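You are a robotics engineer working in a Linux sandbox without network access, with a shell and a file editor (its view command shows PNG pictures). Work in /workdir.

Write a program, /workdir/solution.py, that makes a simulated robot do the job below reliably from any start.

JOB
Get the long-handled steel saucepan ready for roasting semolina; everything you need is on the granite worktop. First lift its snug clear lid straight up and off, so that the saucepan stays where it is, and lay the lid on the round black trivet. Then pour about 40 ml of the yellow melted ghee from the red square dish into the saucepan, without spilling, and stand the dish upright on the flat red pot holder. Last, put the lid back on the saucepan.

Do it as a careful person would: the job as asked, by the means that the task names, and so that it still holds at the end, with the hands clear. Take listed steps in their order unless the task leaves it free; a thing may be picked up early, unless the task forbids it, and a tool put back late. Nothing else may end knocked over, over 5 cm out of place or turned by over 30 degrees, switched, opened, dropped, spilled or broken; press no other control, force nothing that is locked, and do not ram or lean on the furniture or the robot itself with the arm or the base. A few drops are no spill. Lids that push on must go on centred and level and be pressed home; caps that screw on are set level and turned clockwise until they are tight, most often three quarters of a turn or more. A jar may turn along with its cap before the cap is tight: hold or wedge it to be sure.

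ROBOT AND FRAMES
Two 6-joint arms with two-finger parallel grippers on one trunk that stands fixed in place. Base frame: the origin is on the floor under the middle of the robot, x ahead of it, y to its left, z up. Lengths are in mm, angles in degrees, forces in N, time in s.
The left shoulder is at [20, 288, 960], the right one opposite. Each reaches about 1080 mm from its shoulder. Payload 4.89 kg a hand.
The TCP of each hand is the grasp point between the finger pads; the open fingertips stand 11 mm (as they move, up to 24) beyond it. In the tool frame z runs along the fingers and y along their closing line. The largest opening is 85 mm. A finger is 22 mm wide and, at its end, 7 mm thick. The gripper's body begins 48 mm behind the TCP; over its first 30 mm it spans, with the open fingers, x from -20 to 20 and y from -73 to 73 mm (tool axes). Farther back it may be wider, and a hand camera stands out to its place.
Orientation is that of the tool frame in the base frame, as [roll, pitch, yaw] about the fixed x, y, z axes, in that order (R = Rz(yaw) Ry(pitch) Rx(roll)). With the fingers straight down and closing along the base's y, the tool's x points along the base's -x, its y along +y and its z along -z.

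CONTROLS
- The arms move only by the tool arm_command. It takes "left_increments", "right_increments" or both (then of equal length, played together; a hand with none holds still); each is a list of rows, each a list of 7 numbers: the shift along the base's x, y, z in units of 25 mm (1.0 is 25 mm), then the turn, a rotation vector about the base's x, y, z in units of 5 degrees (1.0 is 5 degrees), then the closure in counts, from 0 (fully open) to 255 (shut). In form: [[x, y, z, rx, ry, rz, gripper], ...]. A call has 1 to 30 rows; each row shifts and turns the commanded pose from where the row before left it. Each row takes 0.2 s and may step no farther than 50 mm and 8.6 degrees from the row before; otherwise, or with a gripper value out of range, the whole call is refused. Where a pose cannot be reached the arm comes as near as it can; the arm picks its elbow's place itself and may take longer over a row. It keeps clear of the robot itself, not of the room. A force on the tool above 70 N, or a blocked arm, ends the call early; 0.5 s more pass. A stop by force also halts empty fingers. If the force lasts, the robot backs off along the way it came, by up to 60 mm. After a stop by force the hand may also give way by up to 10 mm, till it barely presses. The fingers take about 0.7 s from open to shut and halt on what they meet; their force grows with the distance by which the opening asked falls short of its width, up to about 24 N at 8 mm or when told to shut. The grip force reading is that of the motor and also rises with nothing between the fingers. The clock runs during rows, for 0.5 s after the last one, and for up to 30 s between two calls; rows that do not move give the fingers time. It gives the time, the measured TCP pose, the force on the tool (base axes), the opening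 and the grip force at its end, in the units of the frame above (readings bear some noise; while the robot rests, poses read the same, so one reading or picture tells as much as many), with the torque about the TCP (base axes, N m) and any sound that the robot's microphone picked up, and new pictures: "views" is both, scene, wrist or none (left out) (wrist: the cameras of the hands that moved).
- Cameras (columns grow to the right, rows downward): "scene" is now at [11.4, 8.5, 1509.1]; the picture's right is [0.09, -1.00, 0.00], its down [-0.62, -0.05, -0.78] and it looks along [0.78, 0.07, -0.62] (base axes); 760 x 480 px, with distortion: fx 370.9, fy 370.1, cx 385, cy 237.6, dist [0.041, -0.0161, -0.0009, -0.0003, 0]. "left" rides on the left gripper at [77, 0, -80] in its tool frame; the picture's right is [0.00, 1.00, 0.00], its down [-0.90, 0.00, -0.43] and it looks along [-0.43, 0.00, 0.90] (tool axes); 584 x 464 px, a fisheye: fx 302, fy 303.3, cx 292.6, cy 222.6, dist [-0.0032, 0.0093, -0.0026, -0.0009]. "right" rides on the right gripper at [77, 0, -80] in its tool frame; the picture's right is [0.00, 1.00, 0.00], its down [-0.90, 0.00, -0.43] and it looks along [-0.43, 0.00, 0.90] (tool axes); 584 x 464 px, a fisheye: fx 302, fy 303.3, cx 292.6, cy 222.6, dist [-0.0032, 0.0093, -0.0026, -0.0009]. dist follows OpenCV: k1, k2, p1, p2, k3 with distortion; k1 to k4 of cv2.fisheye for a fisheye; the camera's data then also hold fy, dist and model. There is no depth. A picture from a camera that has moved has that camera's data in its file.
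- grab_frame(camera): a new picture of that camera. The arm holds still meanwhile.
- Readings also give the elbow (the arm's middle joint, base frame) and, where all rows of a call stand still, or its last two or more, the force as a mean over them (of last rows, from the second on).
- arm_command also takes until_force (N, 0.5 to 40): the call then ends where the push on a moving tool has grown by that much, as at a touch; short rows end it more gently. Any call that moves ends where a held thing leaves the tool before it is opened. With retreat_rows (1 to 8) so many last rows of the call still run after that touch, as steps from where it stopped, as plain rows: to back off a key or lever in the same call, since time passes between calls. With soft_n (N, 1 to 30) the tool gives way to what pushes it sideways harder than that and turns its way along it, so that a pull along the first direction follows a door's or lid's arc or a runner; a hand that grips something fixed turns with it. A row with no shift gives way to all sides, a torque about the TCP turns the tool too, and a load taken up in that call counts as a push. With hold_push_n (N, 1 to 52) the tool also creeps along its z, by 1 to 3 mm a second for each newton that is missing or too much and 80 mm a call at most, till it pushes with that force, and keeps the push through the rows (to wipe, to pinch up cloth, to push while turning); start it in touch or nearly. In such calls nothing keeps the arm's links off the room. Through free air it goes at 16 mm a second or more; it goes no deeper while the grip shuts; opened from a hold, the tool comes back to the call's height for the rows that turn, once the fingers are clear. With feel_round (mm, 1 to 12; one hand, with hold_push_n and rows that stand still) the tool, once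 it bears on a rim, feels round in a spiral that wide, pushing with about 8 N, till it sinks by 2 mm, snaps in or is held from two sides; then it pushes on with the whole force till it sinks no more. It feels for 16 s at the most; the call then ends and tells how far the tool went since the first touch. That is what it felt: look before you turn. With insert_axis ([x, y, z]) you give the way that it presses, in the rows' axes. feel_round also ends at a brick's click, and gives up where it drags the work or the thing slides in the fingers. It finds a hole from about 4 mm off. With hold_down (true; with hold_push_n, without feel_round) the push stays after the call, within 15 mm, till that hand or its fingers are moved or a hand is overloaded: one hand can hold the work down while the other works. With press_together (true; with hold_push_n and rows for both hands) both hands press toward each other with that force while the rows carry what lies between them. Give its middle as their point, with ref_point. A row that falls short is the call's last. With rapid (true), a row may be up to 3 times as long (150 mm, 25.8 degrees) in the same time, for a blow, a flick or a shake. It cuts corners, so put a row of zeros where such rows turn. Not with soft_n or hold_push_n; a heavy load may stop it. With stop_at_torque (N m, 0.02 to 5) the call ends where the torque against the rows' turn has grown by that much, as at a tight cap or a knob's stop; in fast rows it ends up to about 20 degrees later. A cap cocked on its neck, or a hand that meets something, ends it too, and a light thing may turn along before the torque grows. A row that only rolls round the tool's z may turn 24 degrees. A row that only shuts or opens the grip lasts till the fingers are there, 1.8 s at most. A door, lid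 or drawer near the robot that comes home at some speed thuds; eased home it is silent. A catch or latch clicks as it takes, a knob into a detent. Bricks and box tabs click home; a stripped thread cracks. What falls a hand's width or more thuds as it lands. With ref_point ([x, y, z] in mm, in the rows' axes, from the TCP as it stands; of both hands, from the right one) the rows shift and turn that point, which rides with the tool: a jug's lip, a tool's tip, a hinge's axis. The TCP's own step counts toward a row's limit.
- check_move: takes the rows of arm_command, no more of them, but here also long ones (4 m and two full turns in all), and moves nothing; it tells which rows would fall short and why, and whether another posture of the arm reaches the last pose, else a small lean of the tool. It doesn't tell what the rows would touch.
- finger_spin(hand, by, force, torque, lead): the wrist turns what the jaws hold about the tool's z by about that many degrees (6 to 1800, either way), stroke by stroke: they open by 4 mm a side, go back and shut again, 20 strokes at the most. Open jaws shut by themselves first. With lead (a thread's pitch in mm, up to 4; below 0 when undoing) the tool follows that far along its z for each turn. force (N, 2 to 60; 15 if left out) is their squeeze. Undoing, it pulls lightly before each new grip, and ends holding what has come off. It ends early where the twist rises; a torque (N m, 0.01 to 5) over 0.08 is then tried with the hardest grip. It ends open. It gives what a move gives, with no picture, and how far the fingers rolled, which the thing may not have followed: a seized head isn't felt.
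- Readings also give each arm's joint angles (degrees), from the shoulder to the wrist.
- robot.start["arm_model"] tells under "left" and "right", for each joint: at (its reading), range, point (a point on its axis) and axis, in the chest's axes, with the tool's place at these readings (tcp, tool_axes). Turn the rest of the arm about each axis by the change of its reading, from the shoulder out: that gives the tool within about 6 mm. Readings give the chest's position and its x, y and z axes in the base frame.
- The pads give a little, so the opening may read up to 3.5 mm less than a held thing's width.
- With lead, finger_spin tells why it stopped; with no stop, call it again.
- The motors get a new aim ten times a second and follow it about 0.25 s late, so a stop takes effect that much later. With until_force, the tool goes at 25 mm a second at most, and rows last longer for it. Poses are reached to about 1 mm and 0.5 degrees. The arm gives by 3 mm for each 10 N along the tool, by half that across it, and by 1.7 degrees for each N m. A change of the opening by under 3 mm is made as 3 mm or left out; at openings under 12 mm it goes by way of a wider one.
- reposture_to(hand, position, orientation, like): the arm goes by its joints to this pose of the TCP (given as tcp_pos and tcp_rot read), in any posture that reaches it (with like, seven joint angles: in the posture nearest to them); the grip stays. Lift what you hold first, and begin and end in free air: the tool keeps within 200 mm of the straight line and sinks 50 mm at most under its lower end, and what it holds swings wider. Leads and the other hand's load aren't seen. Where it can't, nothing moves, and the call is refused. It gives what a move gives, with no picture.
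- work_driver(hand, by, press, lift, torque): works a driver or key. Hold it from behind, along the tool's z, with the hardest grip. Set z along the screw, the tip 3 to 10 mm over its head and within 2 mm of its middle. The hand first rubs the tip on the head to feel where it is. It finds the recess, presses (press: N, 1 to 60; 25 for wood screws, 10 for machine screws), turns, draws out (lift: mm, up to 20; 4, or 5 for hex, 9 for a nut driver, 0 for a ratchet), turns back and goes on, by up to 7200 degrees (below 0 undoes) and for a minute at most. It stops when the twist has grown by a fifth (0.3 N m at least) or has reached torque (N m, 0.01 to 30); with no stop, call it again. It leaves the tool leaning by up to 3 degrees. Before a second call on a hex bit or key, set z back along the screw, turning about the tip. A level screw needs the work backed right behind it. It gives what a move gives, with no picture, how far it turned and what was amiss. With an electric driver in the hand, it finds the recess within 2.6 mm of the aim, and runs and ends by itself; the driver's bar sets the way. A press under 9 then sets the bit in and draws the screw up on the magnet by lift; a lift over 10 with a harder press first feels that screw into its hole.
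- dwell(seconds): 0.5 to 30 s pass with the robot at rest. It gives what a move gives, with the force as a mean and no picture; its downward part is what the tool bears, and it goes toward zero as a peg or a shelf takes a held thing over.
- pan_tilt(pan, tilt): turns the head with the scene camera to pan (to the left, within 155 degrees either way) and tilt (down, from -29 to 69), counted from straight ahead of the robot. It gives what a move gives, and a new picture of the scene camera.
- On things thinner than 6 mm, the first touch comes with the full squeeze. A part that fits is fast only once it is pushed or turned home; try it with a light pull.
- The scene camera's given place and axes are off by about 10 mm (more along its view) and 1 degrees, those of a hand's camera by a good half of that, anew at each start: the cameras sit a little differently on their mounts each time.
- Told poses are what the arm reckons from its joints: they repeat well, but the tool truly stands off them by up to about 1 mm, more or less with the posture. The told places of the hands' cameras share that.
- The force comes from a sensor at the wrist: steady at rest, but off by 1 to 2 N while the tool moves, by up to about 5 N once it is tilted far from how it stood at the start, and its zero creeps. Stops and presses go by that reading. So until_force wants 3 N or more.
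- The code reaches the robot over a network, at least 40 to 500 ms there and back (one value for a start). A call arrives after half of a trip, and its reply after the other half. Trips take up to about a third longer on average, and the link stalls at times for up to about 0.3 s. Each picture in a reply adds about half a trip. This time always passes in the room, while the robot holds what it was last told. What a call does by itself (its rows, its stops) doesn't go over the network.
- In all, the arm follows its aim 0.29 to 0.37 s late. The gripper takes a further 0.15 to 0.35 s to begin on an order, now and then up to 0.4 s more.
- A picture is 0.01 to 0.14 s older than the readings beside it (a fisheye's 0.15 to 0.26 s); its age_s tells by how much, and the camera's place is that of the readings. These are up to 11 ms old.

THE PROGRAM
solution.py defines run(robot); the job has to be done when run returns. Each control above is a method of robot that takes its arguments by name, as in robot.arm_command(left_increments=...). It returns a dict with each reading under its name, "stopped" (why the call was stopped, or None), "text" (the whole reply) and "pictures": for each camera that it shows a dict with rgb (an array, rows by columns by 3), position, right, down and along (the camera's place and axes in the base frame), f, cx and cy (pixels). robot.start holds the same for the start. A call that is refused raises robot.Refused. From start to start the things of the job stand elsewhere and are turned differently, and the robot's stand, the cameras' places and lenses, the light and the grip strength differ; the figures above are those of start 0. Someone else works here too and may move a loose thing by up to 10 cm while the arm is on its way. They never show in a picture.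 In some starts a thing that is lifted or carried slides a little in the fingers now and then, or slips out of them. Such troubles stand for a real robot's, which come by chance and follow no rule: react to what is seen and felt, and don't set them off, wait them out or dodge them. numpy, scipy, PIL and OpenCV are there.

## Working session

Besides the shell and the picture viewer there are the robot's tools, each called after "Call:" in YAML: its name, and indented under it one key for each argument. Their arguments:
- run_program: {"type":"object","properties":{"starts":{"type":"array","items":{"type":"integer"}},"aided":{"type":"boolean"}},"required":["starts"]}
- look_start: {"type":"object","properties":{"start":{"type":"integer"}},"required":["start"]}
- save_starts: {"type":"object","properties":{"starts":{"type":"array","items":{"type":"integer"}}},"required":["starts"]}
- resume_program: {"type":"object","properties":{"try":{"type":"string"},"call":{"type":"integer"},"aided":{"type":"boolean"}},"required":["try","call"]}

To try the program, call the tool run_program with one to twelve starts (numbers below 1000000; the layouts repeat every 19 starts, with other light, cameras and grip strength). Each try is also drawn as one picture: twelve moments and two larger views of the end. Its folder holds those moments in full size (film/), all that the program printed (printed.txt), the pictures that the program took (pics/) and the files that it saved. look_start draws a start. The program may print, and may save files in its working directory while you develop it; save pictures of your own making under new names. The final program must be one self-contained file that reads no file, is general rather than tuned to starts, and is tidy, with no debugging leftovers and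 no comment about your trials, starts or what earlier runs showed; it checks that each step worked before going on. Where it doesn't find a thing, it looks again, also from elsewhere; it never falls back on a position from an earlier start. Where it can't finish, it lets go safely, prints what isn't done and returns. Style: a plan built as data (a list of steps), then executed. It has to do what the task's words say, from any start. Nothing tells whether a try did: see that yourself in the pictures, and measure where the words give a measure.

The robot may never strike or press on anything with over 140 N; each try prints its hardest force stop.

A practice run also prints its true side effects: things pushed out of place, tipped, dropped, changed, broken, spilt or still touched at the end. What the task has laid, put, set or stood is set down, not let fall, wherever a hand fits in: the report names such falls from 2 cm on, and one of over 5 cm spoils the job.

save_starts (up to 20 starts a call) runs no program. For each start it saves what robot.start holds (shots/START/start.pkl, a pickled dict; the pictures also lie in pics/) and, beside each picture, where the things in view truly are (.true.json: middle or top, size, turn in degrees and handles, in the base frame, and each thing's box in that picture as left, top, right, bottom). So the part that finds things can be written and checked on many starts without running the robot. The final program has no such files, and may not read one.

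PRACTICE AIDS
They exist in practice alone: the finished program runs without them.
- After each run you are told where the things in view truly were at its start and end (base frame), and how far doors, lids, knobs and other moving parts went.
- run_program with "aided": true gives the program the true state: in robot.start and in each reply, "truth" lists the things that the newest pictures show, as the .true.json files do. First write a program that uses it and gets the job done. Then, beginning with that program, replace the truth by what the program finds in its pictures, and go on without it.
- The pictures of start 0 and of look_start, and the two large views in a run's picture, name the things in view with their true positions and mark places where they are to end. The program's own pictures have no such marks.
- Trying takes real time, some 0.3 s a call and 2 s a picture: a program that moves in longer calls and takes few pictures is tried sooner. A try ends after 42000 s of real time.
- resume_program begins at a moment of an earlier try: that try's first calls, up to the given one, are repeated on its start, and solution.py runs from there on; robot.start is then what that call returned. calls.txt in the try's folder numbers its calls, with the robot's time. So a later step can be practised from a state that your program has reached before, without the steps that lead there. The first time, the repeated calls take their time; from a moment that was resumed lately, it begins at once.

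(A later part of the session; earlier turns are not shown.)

```bash
cd /workdir; ls; ls dev; cat dev/p1.py
```

```text
dev
m0.pkl
m0.png
m12.png
m16.png
m4.png
m8.png
pics
runs
shots
solution.py
start0
summ.py
t.py
t2.py
v.png
v2.png
data.py
e1.py
e2.py
e3.py
e4.py
geo.py
lib0.py
mont.py
p1.py
pm.py
"""Lid off the saucepan, 40 ml of ghee in, dish onto the pot holder, lid back on.

The left hand moves the lid by its knob. The right hand holds the dish by one wall and pours over
a corner; the amount is measured by the level of the ghee in the dish. Lengths are in mm, angles
in degrees, volumes in ml.
"""
from collections import namedtuple
from itertools import combinations, product

import cv2
import numpy as np
from scipy.ndimage import gaussian_filter1d
from scipy.optimize import brentq, least_squares
from scipy.spatial.transform import Rotation

# ---------------------------------------------------------------- measures of the things

WORKTOP_Z = 900.0
TRIVET_TOP_Z = WORKTOP_Z + 18
HOLDER_TOP_Z = WORKTOP_Z + 12
HOLDER_SIDES = (150.0, 210.0)        # both sides of the pot holder lie in this range
PAN_RIM_Z = WORKTOP_Z + 95
PAN_RADIUS = 88.5
HANDLE_END = 257.0                   # from the middle of the pan
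HANDLE_Z = WORKTOP_Z + 90

# The lid's frame lies in the middle of its outer edge.
LID_RADIUS = 90.0
LID_SKIRT = 11.0
LID_SEATED_Z = WORKTOP_Z + 97
KNOB_TOP = 47.0
KNOB_WIDTH = 41.0

# The dish's frame lies in the middle of its rim; its walls are a rounded square that narrows downward.
DISH_HEIGHT = 51.7
DISH_DEPTH = 48.0
DISH_HALF_WIDTH = 50.2               # inside, at the rim
DISH_WALL = 3.6
DISH_SLOPE = 0.194
DISH_SQUARENESS = 4.85

UP = np.array([0.0, 0.0, 1.0])


class Fault(Exception):
    """A step did not go as it should."""


# ---------------------------------------------------------------- geometry

def turn(axes, angles):
    return Rotation.from_euler(axes, angles, degrees=True)


def heading_of(vector):
    return float(np.degrees(np.arctan2(vector[1], vector[0])))


def direction(heading):
    return turn("z", heading).apply([1.0, 0.0, 0.0])


def apart(a, b):
    """Level distance between two points."""
    return float(np.hypot(a[0] - b[0], a[1] - b[1]))


class Pose:
    """A frame: its origin p and its rotation r."""

    def __init__(self, p=(0, 0, 0), r=None):
        self.p = np.array(p, float)
        self.r = Rotation.identity() if r is None else r

    def __matmul__(self, other):
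        return Pose(self.apply(other.p), self.r * other.r)

    def inv(self):
        return Pose(-self.r.inv().apply(self.p), self.r.inv())

    def apply(self, points):
        return np.asarray(points, float) @ self.r.as_matrix().T + self.p

    def moved(self, shift):
        return Pose(self.p + shift, self.r)

    def at_height(self, z):
        return Pose([self.p[0], self.p[1], z], self.r)

    def step_to(self, other):
        """Shift and rotation vector that lead to the other pose."""
        return other.p - self.p, (other.r * self.r.inv()).as_rotvec(degrees=True)

    @property
    def tilt(self):
        return float(np.degrees(np.arccos(np.clip(self.r.apply(UP)[2], -1, 1))))

    @property
    def yaw(self):
        return heading_of(self.r.apply([1.0, 0.0, 0.0]))


def square_norm(points, squareness=DISH_SQUARENESS):
    """Half the width of the rounded square (squareness 2: circle) through each point."""
    return (abs(points[..., 0]) ** squareness + abs(points[..., 1]) ** squareness) ** (1 / squareness)


def unit_ring(count, squareness=2.0):
    angles = np.linspace(0, 2 * np.pi, count, endpoint=False)
    points = np.stack([np.cos(angles), np.sin(angles), 0 * angles], -1)
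    return points / square_norm(points, squareness)[:, None]


def level_grid(centre, reach, step):
    """Points on a level square around the centre; rows run along x, columns along y."""
    ticks = np.arange(-reach, reach + step / 2, step)
    x, y = np.meshgrid(ticks, ticks, indexing="ij")
    return np.stack([x, y, 0 * x], -1) + centre


Outline = namedtuple("Outline", "size squareness")
LID_EDGE = Outline(LID_RADIUS, 2.0)
PAN_EDGE = Outline(PAN_RADIUS, 2.0)
DISH_EDGE = Outline(DISH_HALF_WIDTH, DISH_SQUARENESS)


# ---------------------------------------------------------------- pictures

class View:
    """A picture with its camera. mount: the camera's shift and turn against its told place."""

    def __init__(self, picture, mount=(0, 0, 0, 0, 0, 0)):
        axes = np.column_stack([picture["right"], picture["down"], picture["along"]])
        told = Pose(picture["position"], Rotation.from_matrix(axes))
        self.camera = told @ Pose(mount[:3], Rotation.from_rotvec(mount[3:], degrees=True))
        self.focal = np.array([picture["f"], picture.get("fy", picture["f"])])
        self.centre = np.array([picture["cx"], picture["cy"]])
        self.dist = np.append(picture.get("dist", []), np.zeros(5))
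        self.fisheye = picture.get("model") == "fisheye"
        self.rgb = np.asarray(picture["rgb"], np.float32)

    def _stretch(self, angle):
        k, a = self.dist, angle * angle
        return 1 + a * (k[0] + a * (k[1] + a * (k[2] + a * k[3])))

    def pixels(self, points):
        x, y, z = np.moveaxis(self.camera.inv().apply(points), -1, 0)
        off_axis = np.maximum(np.hypot(x, y), 1e-9)
        angle = np.arctan2(off_axis, z)
        if self.fisheye:
            scale = angle * self._stretch(angle) / off_axis
            x, y = x * scale, y * scale
        else:
            k, z = self.dist, np.maximum(z, 0.3 * off_axis)
            x, y = x / z, y / z
            r = x * x + y * y
            scale = 1 + r * (k[0] + r * (k[1] + r * k[4]))
            x, y = (x * scale + 2 * k[2] * x * y + k[3] * (r + 2 * x * x),
                    y * scale + 2 * k[3] * x * y + k[2] * (r + 2 * y * y))
        return np.where((angle < 1.02)[..., None], np.stack([x, y], -1) * self.focal + self.centre, -9.0)

    def rays(self, pixels):
        """Directions in the base frame of a hand camera's pixels."""
        xy = (pixels - self.centre) / self.focal
        radius = angle = np.maximum(np.linalg.norm(xy, axis=-1, keepdims=True), 1e-9)
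        for _ in range(4):
            angle = radius / self._stretch(angle)
        return self.camera.r.apply(np.hstack([xy * np.sin(angle) / radius, np.cos(angle)]))

    def sample(self, image, points):
        """The image's values at points of the room; NaN outside the picture."""
        pixels = self.pixels(points).astype(np.float32)
        table = pixels.reshape(pixels.shape[0], -1, 2)
        values = cv2.remap(image, table, None, cv2.INTER_LINEAR, borderValue=(np.nan,) * 4)
        return values.reshape(pixels.shape[:-1] + image.shape[2:])

    def tones(self, blur=0.5):
        """Logarithms of the colours, whose differences don't depend on the exposure."""
        return np.log(cv2.GaussianBlur(self.rgb, (0, 0), blur) + 20)

    def excess(self, channel, over, blur=0.7):
        """By how much one colour channel outweighs another, from -1 to 1."""
        rgb = cv2.GaussianBlur(self.rgb, (0, 0), blur)
        return (rgb[..., channel] - rgb[..., over]) / (rgb[..., channel] + rgb[..., over] + 15)


def meet_plane(origin, rays, frame):
    """Where rays meet the xy plane of a frame, in that frame."""
    origin, rays = frame.inv().apply(origin), frame.r.inv().apply(rays)
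    return origin - rays * (origin[2] / rays[:, 2:])


# ---------------------------------------------------------------- calibration of a hand camera

def match_patches(first, second, slack, half=14):
    """Pairs of places where patches of two top views of the worktop look alike."""
    pairs, border = [], half + slack
    for i, j in product(range(border, len(first) - border, 20), repeat=2):
        patch = first[i - half:i + half + 1, j - half:j + half + 1]
        if patch.std() < 0.015:
            continue
        around = second[i - border:i + border + 1, j - border:j + border + 1]
        match = cv2.matchTemplate(around, patch, cv2.TM_CCOEFF_NORMED)
        a, b = np.unravel_index(match.argmax(), match.shape)
        if match[a, b] < 0.8 or not (0 < a < 2 * slack and 0 < b < 2 * slack):
            continue
        before, after = match[[a - 1, a], [b, b - 1]], match[[a + 1, a], [b, b + 1]]
        bend = before + after - 2 * match[a, b]
        if bend.max() < -0.02:
            pairs.append([[i, j], np.array([i + a, j + b]) - slack + (before - after) / (2 * bend)])
    return np.array(pairs, float).reshape(-1, 2, 2)


def calibrate_mount(pictures, centre):
    """The mount with which the granite's speckles coincide in pictures from several sides."""
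    worktop = Pose([0, 0, WORKTOP_Z])
    grid = level_grid([centre[0], centre[1], WORKTOP_Z], 260, 1.0)
    mount = np.zeros(6)
    for slack in (24, 4):
        views = [View(picture, mount) for picture in pictures]
        tops = [view.sample(view.tones()[..., 1].copy(), grid) for view in views]
        tops = [np.nan_to_num(cv2.GaussianBlur(t, (0, 0), 1) - cv2.GaussianBlur(t, (0, 0), 6)) for t in tops]
        sightings = []
        for pair in combinations(range(len(views)), 2):
            places = match_patches(tops[pair[0]], tops[pair[1]], slack)
            points = np.pad(places, [(0, 0), (0, 0), (0, 1)]) + grid[0, 0]
            if len(points):
                sightings.append([(k, views[k].camera.r.inv().apply(views[k].rays(views[k].pixels(p))))
                                  for k, p in zip(pair, points.swapaxes(0, 1))])

        def misfit(change):
            cameras = [view.camera @ Pose(change[:3], Rotation.from_rotvec(change[3:], degrees=True))
                       for view in views]
            places = [[meet_plane(cameras[k].p, cameras[k].r.apply(rays), worktop) for k, rays in pair]
                      for pair in sightings]
            return np.concatenate([(a - b)[:, :2].ravel() for a, b in places]
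                                  + [(mount + change) / [20, 20, 20, 2, 2, 2]])

        fit = least_squares(misfit, np.zeros(6), loss="soft_l1", f_scale=0.5)
        fit = least_squares(misfit, fit.x, loss="cauchy", f_scale=0.5)
        mount = mount + fit.x
    if np.sum(abs(fit.fun) < 0.7) < max(150, 0.6 * len(fit.fun)):
        raise Fault("the pictures of the worktop don't match")
    return mount


# ---------------------------------------------------------------- finding things

def best_place(score, centre, reach, step):
    """The point on a level square that scores highest, and its score."""
    for grid_reach, grid_step in ((reach, step), (step, step / 4)):
        places = level_grid(centre, grid_reach, grid_step).reshape(-1, 3)
        scores = np.concatenate([score(places[i:i + 2000, None]) for i in range(0, len(places), 2000)])
        centre = places[scores.argmax()]
    return centre, float(scores.max())


def capped_mean(values, low, high):
    """Mean over the last axis in which no single value counts much, and unseen ones count as 0."""
    return np.clip(np.nan_to_num(values), low, high).mean(-1)


def rim_score(view, tones, places, radius, gap):
    """How plainly the colour changes across a level circle around each place."""
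    ring = unit_ring(72)
    change = view.sample(tones, places + ring * (radius + gap)) - view.sample(tones, places + ring * (radius - gap))
    by_arc = change.reshape(len(places), -1, 3, 3).mean(2)
    return capped_mean(np.linalg.norm(by_arc, axis=-1), 0, 0.6)


def fit_outline(view, image, outline, pose, freedom, windows=(6, 3, 1.5)):
    """Fits an outline to the edges near it. A grey image must darken outward across the edge.

    freedom: how far the pose is expected to shift along and turn about its own axes.
    Returns the pose and the share of the outline that lies on an edge.
    """
    arcs = unit_ring(72 * 5, outline.squareness).reshape(72, 5, 3)
    start, change, step = pose, np.zeros(6), 0.25

    def changed(by):
        by = by * freedom
        return start @ Pose(by[:3], Rotation.from_rotvec(by[3:], degrees=True))

    for window in windows:
        sizes = outline.size + np.arange(-window - 1, window + 1.1, step)
        profile = view.sample(image, pose.apply(arcs[..., None, :] * sizes[:, None])).mean(1)
        slope = gaussian_filter1d(profile, 2, axis=1, order=1, mode="nearest") / step
        strength = np.nan_to_num(np.linalg.norm(slope, axis=-1) if image.ndim == 3 else -slope)
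        peak = strength[:, 3:-3].argmax(1) + 3
        before, top, after = (strength[np.arange(len(arcs)), peak + k] for k in (-1, 0, 1))
        found = (top > 0.05) & (top >= np.maximum(before, after))
        if found.sum() < 10:
            return pose, 0.0
        size = sizes[peak] + step * (before - after) / np.minimum(2 * (before + after - 2 * top), -1e-9)
        rays = view.rays(view.pixels(pose.apply(arcs[found, 2] * size[found, None])))

        def misfit(by):
            gaps = square_norm(meet_plane(view.camera.p, rays, changed(by)), outline.squareness) - outline.size
            return np.concatenate([np.sign(gaps) * np.sqrt(np.log1p((gaps / (0.25 * window)) ** 2)), by])

        fit = least_squares(misfit, change, method="lm", diff_step=None, x_scale=1.0, max_nfev=150)
        change = fit.x
        pose = changed(change)
    return pose, float(np.sum(abs(fit.fun[:-6]) < 1.2) / len(arcs))


def find_trivet(view, centre, reach):
    """A black ring on the bright worktop."""
    grey, ring = view.tones(0.8).mean(-1), unit_ring(48)

    def score(places):
        return capped_mean(view.sample(grey, places + 98 * ring) - view.sample(grey, places + 85 * ring), -0.5, 1.2)

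    place, contrast = best_place(score, [centre[0], centre[1], TRIVET_TOP_Z - 2], reach, 6)
    return Pose(place).at_height(TRIVET_TOP_Z) if contrast > 0.45 else None


def spot_lid(view, centre, reach, avoid=None):
    """Rough place of a level lid at the centre's height: a steel ring around a dark knob."""
    tones, ring = view.tones(1.0), unit_ring(36)
    grey = tones.mean(-1)
    knob = np.vstack([7 * unit_ring(4), 15 * unit_ring(8)]) + (KNOB_TOP - 3) * UP

    def score(places):
        band = view.sample(grey, places + 86 * ring + UP)
        glass = view.sample(grey, places + 70 * ring + 6 * UP)
        knob_tone = np.nan_to_num(view.sample(grey, places + knob), nan=9).max(-1, keepdims=True)
        total = (capped_mean(band - glass, -0.3, 0.5) + capped_mean(band - knob_tone, -0.5, 0.6)
                 + rim_score(view, tones, places, LID_RADIUS, 4))
        if avoid is not None:
            total *= np.linalg.norm(view.pixels(places[:, 0]) - view.pixels(avoid), axis=-1) > 25
        return total

    place, total = best_place(score, centre, reach, 7)
    return Pose(place) if total > 0.6 else None


def find_lid(view, centre, reach):
    """Exact pose of the lid that lies near the centre."""
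    rough = spot_lid(view, centre, reach)
    if rough is None:
        return None
    pose, share = fit_outline(view, view.tones(), LID_EDGE, rough, [8, 8, 8, 3, 3, 0], (7, 4, 2, 1.5))
    return pose if share > 0.5 else None


def find_pan(view, centre, reach):
    """Middle of the rim of the open saucepan, which may be half hidden."""
    tones = view.tones(1.0)
    rough, _ = best_place(lambda places: rim_score(view, tones, places, PAN_RADIUS, 3),
                          [centre[0], centre[1], PAN_RIM_Z], reach, 4)
    pose, share = fit_outline(view, view.tones(), PAN_EDGE, Pose(rough), [5, 5, 0, 0, 0, 0], (3, 2, 1.5))
    return pose if share > 0.3 else None


def find_handle(views, pan):
    """Heading of the saucepan's handle: a smooth, straight bar that leads away from it."""
    headings = np.arange(-180, 180, 1.0)
    lengths = np.linspace(115, HANDLE_END - 12, 60)
    sideways = np.array([-17.0, -6.0, 0.0, 6.0, 17.0])
    bar = np.stack(np.broadcast_arrays(lengths, sideways[:, None], 0.0), -1)
    points = np.array([Pose(pan.p, turn("z", h)).at_height(HANDLE_Z + 5).apply(bar) for h in headings])
    scores = 0
    for view in views:
        strips = view.sample(view.tones(), points).reshape(len(headings), 5, 6, 10, 3)
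        colour, speckle = strips.mean(3), abs(np.diff(strips, axis=3)).mean((3, 4))
        for inner, outer in ((1, 0), (3, 4)):
            scores = scores + capped_mean(np.linalg.norm(colour[:, inner] - colour[:, outer], axis=-1), 0, 0.5)
            scores = scores + 8 * capped_mean(speckle[:, outer] - speckle[:, 2], -0.04, 0.04)
    return float(headings[np.argmax(scores)])


def spot_dish(view, centre, reach):
    """Rough pose of a level dish at the centre's height: a thin red square with ghee in it."""
    red, yellow = view.excess(0, 1), view.excess(1, 2)
    floor = level_grid(-40 * UP, 30, 15).reshape(-1, 3)

    def ghee(places):
        return capped_mean(view.sample(yellow, places + floor) - 0.35, 0, 0.2) * 5

    def rim(places, ring):
        inside = np.maximum(view.sample(red, places + 43 * ring), 0)
        return capped_mean(view.sample(red, places + (DISH_HALF_WIDTH + DISH_WALL / 2) * ring) - inside, -0.3, 0.3)

    def score(places):
        around = view.sample(red, places + 58 * unit_ring(12)[:, None, None] * np.linspace(0.8, 1.2, 9)[:, None])
        return ghee(places) * (0.1 + capped_mean(around.max(-1).T - 0.15, 0, 0.15) * 6)

    rough, total = best_place(score, centre, reach, 12)
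    fits = []
    for yaw in range(-45, 45, 6):
        ring = turn("z", yaw).apply(unit_ring(48, DISH_SQUARENESS))
        fits.append(best_place(lambda places: rim(places, ring), rough, 39, 3) + (yaw,))
    place, contrast, yaw = max(fits, key=lambda fit: fit[1])
    return Pose(place, turn("z", yaw)) if total > 0.15 and contrast > 0.07 else None


def fit_dish(view, guess, freedom, windows):
    """Exact pose of the dish, by the edge between its white inside and its red rim."""
    green = cv2.GaussianBlur(view.rgb[..., 1], (0, 0), 0.4)
    pose, share = fit_outline(view, green / (cv2.GaussianBlur(green, (0, 0), 12) + 10), DISH_EDGE,
                              guess, freedom, windows)
    return pose if share > 0.45 else None


def find_dish(view, centre, reach):
    rough = spot_dish(view, centre, reach)
    return rough and fit_dish(view, rough, [4, 4, 8, 1, 1, 4], (4, 2.5, 1.5))


def find_holder(view, centre, reach):
    """Middle of the pot holder: a wide red rectangle."""
    step = 3.0
    grid = level_grid([centre[0], centre[1], HOLDER_TOP_Z], reach + 140, step)
    red = np.nan_to_num(view.sample(view.excess(0, 1), grid))
    wide_red = cv2.morphologyEx(cv2.blur(red, (3, 3)), cv2.MORPH_OPEN,
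                                cv2.getStructuringElement(cv2.MORPH_ELLIPSE, (13, 13)))
    patches, _ = cv2.findContours((wide_red > max(0.25, 0.7 * wide_red.max())).astype(np.uint8),
                                  cv2.RETR_EXTERNAL, cv2.CHAIN_APPROX_SIMPLE)
    for patch in sorted(patches, key=cv2.contourArea, reverse=True):
        (column, row), sides, _ = cv2.minAreaRect(patch)
        if all(HOLDER_SIDES[0] < step * side < HOLDER_SIDES[1] for side in sides):
            return Pose(grid[0, 0] + [step * row, step * column, 0])
    return None


# ---------------------------------------------------------------- the ghee

def ghee_volume(level, up=UP):
    """What the dish holds under a surface at this height over its frame; up is in that frame."""
    points = level_grid(np.zeros(3), 50, 1.0)
    bottom = np.maximum(-DISH_DEPTH, (square_norm(points) - DISH_HALF_WIDTH) / DISH_SLOPE)
    top = np.minimum((level - points @ up) / up[2], 0)
    return float(np.maximum(top - bottom, 0).sum() / 1000)


def ghee_level(view, dish):
    """Height over the upright dish's frame at which its walls turn from yellow to white."""
    levels = np.arange(-DISH_DEPTH - 1, -12, 0.2)
    points = unit_ring(180, DISH_SQUARENESS) * (DISH_HALF_WIDTH + DISH_SLOPE * levels)[:, None, None]
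    up = dish.r.inv().apply(UP)
    points[..., 2] = (levels[:, None] - points @ up) / up[2]
    eye = dish.inv().apply(view.camera.p)
    entry = points + (eye - points) * points[..., 2:] / (points[..., 2:] - eye[2])
    red, _, blue = np.moveaxis(np.nan_to_num(view.sample(view.rgb, dish.apply(points))), -1, 0)
    seen = (square_norm(entry) < DISH_HALF_WIDTH - 3) & (red > 0.5 * np.percentile(red, 80))
    whiteness, gap = blue / (red + 1), 8
    counted = seen[gap:] & seen[:-gap]
    rise = ((whiteness[gap:] - whiteness[:-gap]) * counted).sum(1) / np.maximum(counted.sum(1), 40)
    peak = rise.argmax()
    if rise[peak] < 0.08:
        return None
    weights = np.maximum(rise - 0.6 * rise[peak], 0) * (abs(np.arange(len(rise)) - peak) < 12)
    return float(np.average((levels[gap:] + levels[:-gap]) / 2, weights=weights))
```

```bash
cd /workdir; cat t.py; cat dev/data.py; cat dev/lib0.py; cat dev/e4.py
```

```text
import sys,time; sys.path.insert(0,'dev')
from p1 import *
from data import *
import p1
ob=p1.best_place; last=[]
def bp(*a):
    r=ob(*a); last.append(round(r[1],2)); return r
p1.best_place=bp
def err(p,t): return None if p is None else (p.p-t)[:2].round(0)
for s in map(int,sys.argv[1:]):
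    d,th=shot(s); v=View(d['pictures']['scene']); t0=time.time(); last.clear()
    C=np.array([700,0,0.])
    tr=find_trivet(v,C,750); lid=spot_lid(v,C+UP*LID_SEATED_Z,750,tr and tr.p); di=spot_dish(v,C+UP*951.7,750); ho=find_holder(v,C,750)
    print(s,err(tr,th['trivet']['centre']),err(lid,th['saucepan lid']['centre']),err(di,th['red square dish']['centre']),di and round((di.yaw-th['red square dish']['yaw']+45)%90-45),err(ho,th['pot holder']['centre']),lid and find_handle([v],lid)-th['saucepan']['yaw'],last[:3],max(last[3:]),round(time.time()-t0,1))
import pickle,glob,json,numpy as np
np.set_printoptions(suppress=True,linewidth=170,precision=1)
def load(run,i):
    r=glob.glob(f'/workdir/runs/{run:03d}_*')[0]
    p=pickle.load(open(glob.glob(f'{r}/f{i:03d}_*.pkl')[0],'rb'))
    return list(p['pictures'].values())[0] if 'pictures' in p else p
def shot(s):
    d=pickle.load(open(f'/workdir/shots/{s}/start.pkl','rb')); th={}
    for c in ['left','right','scene']:
        for t in json.load(open(f'/workdir/shots/{s}/pics/000_{c}.true.json'))['things']: th[t['name']]=t
    return d,th
import numpy as np, pickle, json
from scipy.spatial.transform import Rotation as Rot
def rpy(a): return Rot.from_euler('xyz', a, degrees=True)
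def down(yaw): return rpy([180,0,yaw])
class B:
    def __init__(s, robot):
        s.r=robot; s.last=robot.start; s.grip={'left':0,'right':0}; s.n=0; s.truth={}; s.upd(robot.start)
    def upd(s,rep):
        s.last=rep
        t=rep.get('truth')
        if t:
            if isinstance(t,dict): t=t.get('things',t)
            try:
                for x in t: s.truth[x['name']]=x
            except Exception as e: print('truth?',t)
        return rep
    def pos(s,h): return np.array(s.last[h+'_tcp_pos'],float)
    def rot(s,h): return rpy(s.last[h+'_tcp_rot'])
    def show(s,h,tag=''):
        l=s.last
        print(tag,'t',l['time_s'],l[h+'_tcp_pos'],l[h+'_tcp_rot'],'F',l[h+'_wrist_force'],'T',l[h+'_torque'],'w',l[h+'_width'],l[h+'_finger_force'],l['stopped'],{k:v for k,v in l.items() if 'sound' in k})
    def go(s,h,p=None,R=None,mm=35,deg=7,**kw):
        p0,R0=s.pos(h),s.rot(h)
        p=p0 if p is None else np.array(p,float); R=R0 if R is None else R
        rv=(R*R0.inv()).as_rotvec(degrees=True)
        n=max(1,int(np.ceil(max(np.linalg.norm(p-p0)/mm,np.linalg.norm(rv)/deg))))
        row=list((p-p0)/n/25)+list(rv/n/5)+[s.grip[h]]
        row=[float(x) for x in row]
        while n>0:
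            k=min(n,30); n-=k
            s.upd(s.r.arm_command(**{h+'_increments':[row]*k},**kw))
            if s.last['stopped']: break
        return s.last
    def g(s,h,c,n=1):
        s.grip[h]=c
        return s.upd(s.r.arm_command(**{h+'_increments':[[0,0,0,0,0,0,c]]*n}))
    def pic(s,cam,tag=''):
        rep=s.r.grab_frame(camera=cam)
        if 'left_tcp_pos' in rep: s.upd(rep)
        pickle.dump(rep,open(f'f{s.n:03d}_{cam}_{tag}.pkl','wb')); s.n+=1
        return rep
def _pic(s,cam,tag=''):
    rep=s.r.grab_frame(camera=cam)
    p=dict(rep['pictures'][cam]); p['state']={k:v for k,v in s.last.items() if k not in('pictures','truth','text')}; p['truth']=rep.get('truth'); p['cam']=cam
    if rep.get('truth'):
        for x in rep['truth']: s.truth[x['name']]=x
    pickle.dump(p,open(f'f{s.n:03d}_{cam}_{tag}.pkl','wb')); s.n+=1
    return p
B.pic=_pic
def _weigh(s,h,t=3,tag=''):
    s.upd(s.r.dwell(seconds=t)); print('weigh',tag,s.last['time_s'],s.last[h+'_mean force'],s.last[h+'_torque'],s.last[h+'_width'],s.last[h+'_finger_force'])
B.weigh=_weigh
def Rz(a): return Rot.from_euler('z',a,degrees=True)
def Ry(a): return Rot.from_euler('y',a,degrees=True)
def Rx(a): return Rot.from_euler('x',a,degrees=True)
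def view(b,h,target,dist,yaw,lean):
    R=Rz(yaw)*Ry(-lean)*down(180)
    cam=np.array([77,0,-80.]); al=np.array([-.43,-0.,.903]); al=Ry(-8).apply(al)
    p=np.array(target)-R.apply(cam+dist*al)
    b.go(h,p,R); b.show(h,'view'); b.g(h,b.grip[h],2); return b.pic(h,'view')
def _follow(s,h,poses,**kw):
    p0,R0=s.pos(h),s.rot(h); rows=[]
    for p,R in poses:
        rows.append([float(x) for x in list((p-p0)/25)+list((R*R0.inv()).as_rotvec(degrees=True)/5)+[s.grip[h]]]); p0,R0=p,R
    for i in range(0,len(rows),30):
        s.upd(s.r.arm_command(**{h+'_increments':rows[i:i+30]},**kw))
        if s.last['stopped']: print(s.last['stopped']); break
B.follow=_follow
def lid_off(b):
    lid=np.array(b.truth['saucepan lid']['centre']);t=b.truth['trivet']['centre']
    b.go('left',[lid[0],lid[1],1100],down(180)); b.go('left',[lid[0],lid[1],1046],down(180)); b.g('left',255); b.show('left','grip')
    for i in range(5):
        b.go('left',b.pos('left')+[0,0,1.5]); b.show('left','lift')
    b.go('left',[lid[0],lid[1],1090],mm=8); b.go('left',[t[0],t[1],1090]); b.go('left',[t[0],t[1],990]); b.go('left',[t[0],t[1],950],mm=3,until_force=4); b.show('left')
    b.g('left',0); b.go('left',[t[0],t[1],1150])
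def run(robot):
    b=B(robot)
    lid=np.array(b.truth['saucepan lid']['centre']); D=b.truth['red square dish']; d=np.array(D['centre']); d[2]=952
    lid_off(b)
    b.go('left',[450,500,1200])
    yaw=(D['yaw']+45)%90-45
    Rg=Rx(11)*down(180); pg=np.array([0,-52,0.])
    def tool(o,Rd): return o+Rd.apply(pg),Rd*Rg
    for y,dist,lean in [(0,330,-20),(70,260,-20),(0,200,10)]:
        view(b,'right',[d[0],d[1],940],dist,y,lean)
    b.g('right',190)
    p,R=tool(d,Rz(yaw))
    b.go('right',p-R.apply([0,0,70]),R); b.pic('right','above')
    b.go('right',p,R,until_force=5)
    def fz():
        b.upd(robot.dwell(seconds=3)); return b.last['right_mean force'][2]
    def cycles(tag,n=4):
        seq=[fz()]
        for i in range(n):
            b.g('right',255); b.go('right',p+[0,0,12],R,mm=4); seq.append(fz())
            if i==n-1: b.pic('right',tag)
            b.go('right',p+[0,0,-.5],R,mm=4); b.g('right',190); seq.append(fz())
        seq=np.array(seq); w=(seq[:-2:2]+seq[2::2])/2-seq[1::2]
        print('CYC',tag,b.last['time_s'],seq,w,w.mean().round(3))
        b.pic('right','rest'+tag)
    cycles('full')
    e=np.array([-1,1,0])/2**.5; lip=e*63; head=0; ax=np.cross([0,0,1],e)
    def pour(t):
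        Rd=Rz(head)*Rot.from_rotvec(ax*t,degrees=True); z=997+12+52*np.cos(np.radians(t))-12*np.sin(np.radians(t))-max(0,t-20)*.8
        return tool(np.array([lid[0],lid[1],max(z,1012)])-Rd.apply(lip),Rd)
    for top in (40,46,52,75):
        b.g('right',255)
        b.go('right',p+[0,0,125],R,mm=12)
        b.go('right',*pour(0),mm=15,deg=3); b.g('right',255,5); b.pic('right','t0')
        t0=0
        for t in [20,30,top,top,top,30,20,0]:
            n=max(1,int(abs(t-t0)/2))
            b.follow('right',[pour(a) for a in np.linspace(t0,t,n+1)[1:]]); t0=t
            b.upd(robot.dwell(seconds=2)); b.pic('right',f't{t}')
            if np.linalg.norm(b.pos('right')-pour(t)[0])>4: print('short',t); return
        b.go('right',p+[0,0,125],R,mm=15,deg=3)
        b.go('right',p+[0,0,10],R,mm=15,deg=3)
        b.go('right',p,R,mm=3); b.g('right',190)
        cycles(f'after{top}')
    b.go('right',p-R.apply([0,0,70]),R)
    view(b,'left',[lid[0],lid[1],1000],250,-20,-10)
```

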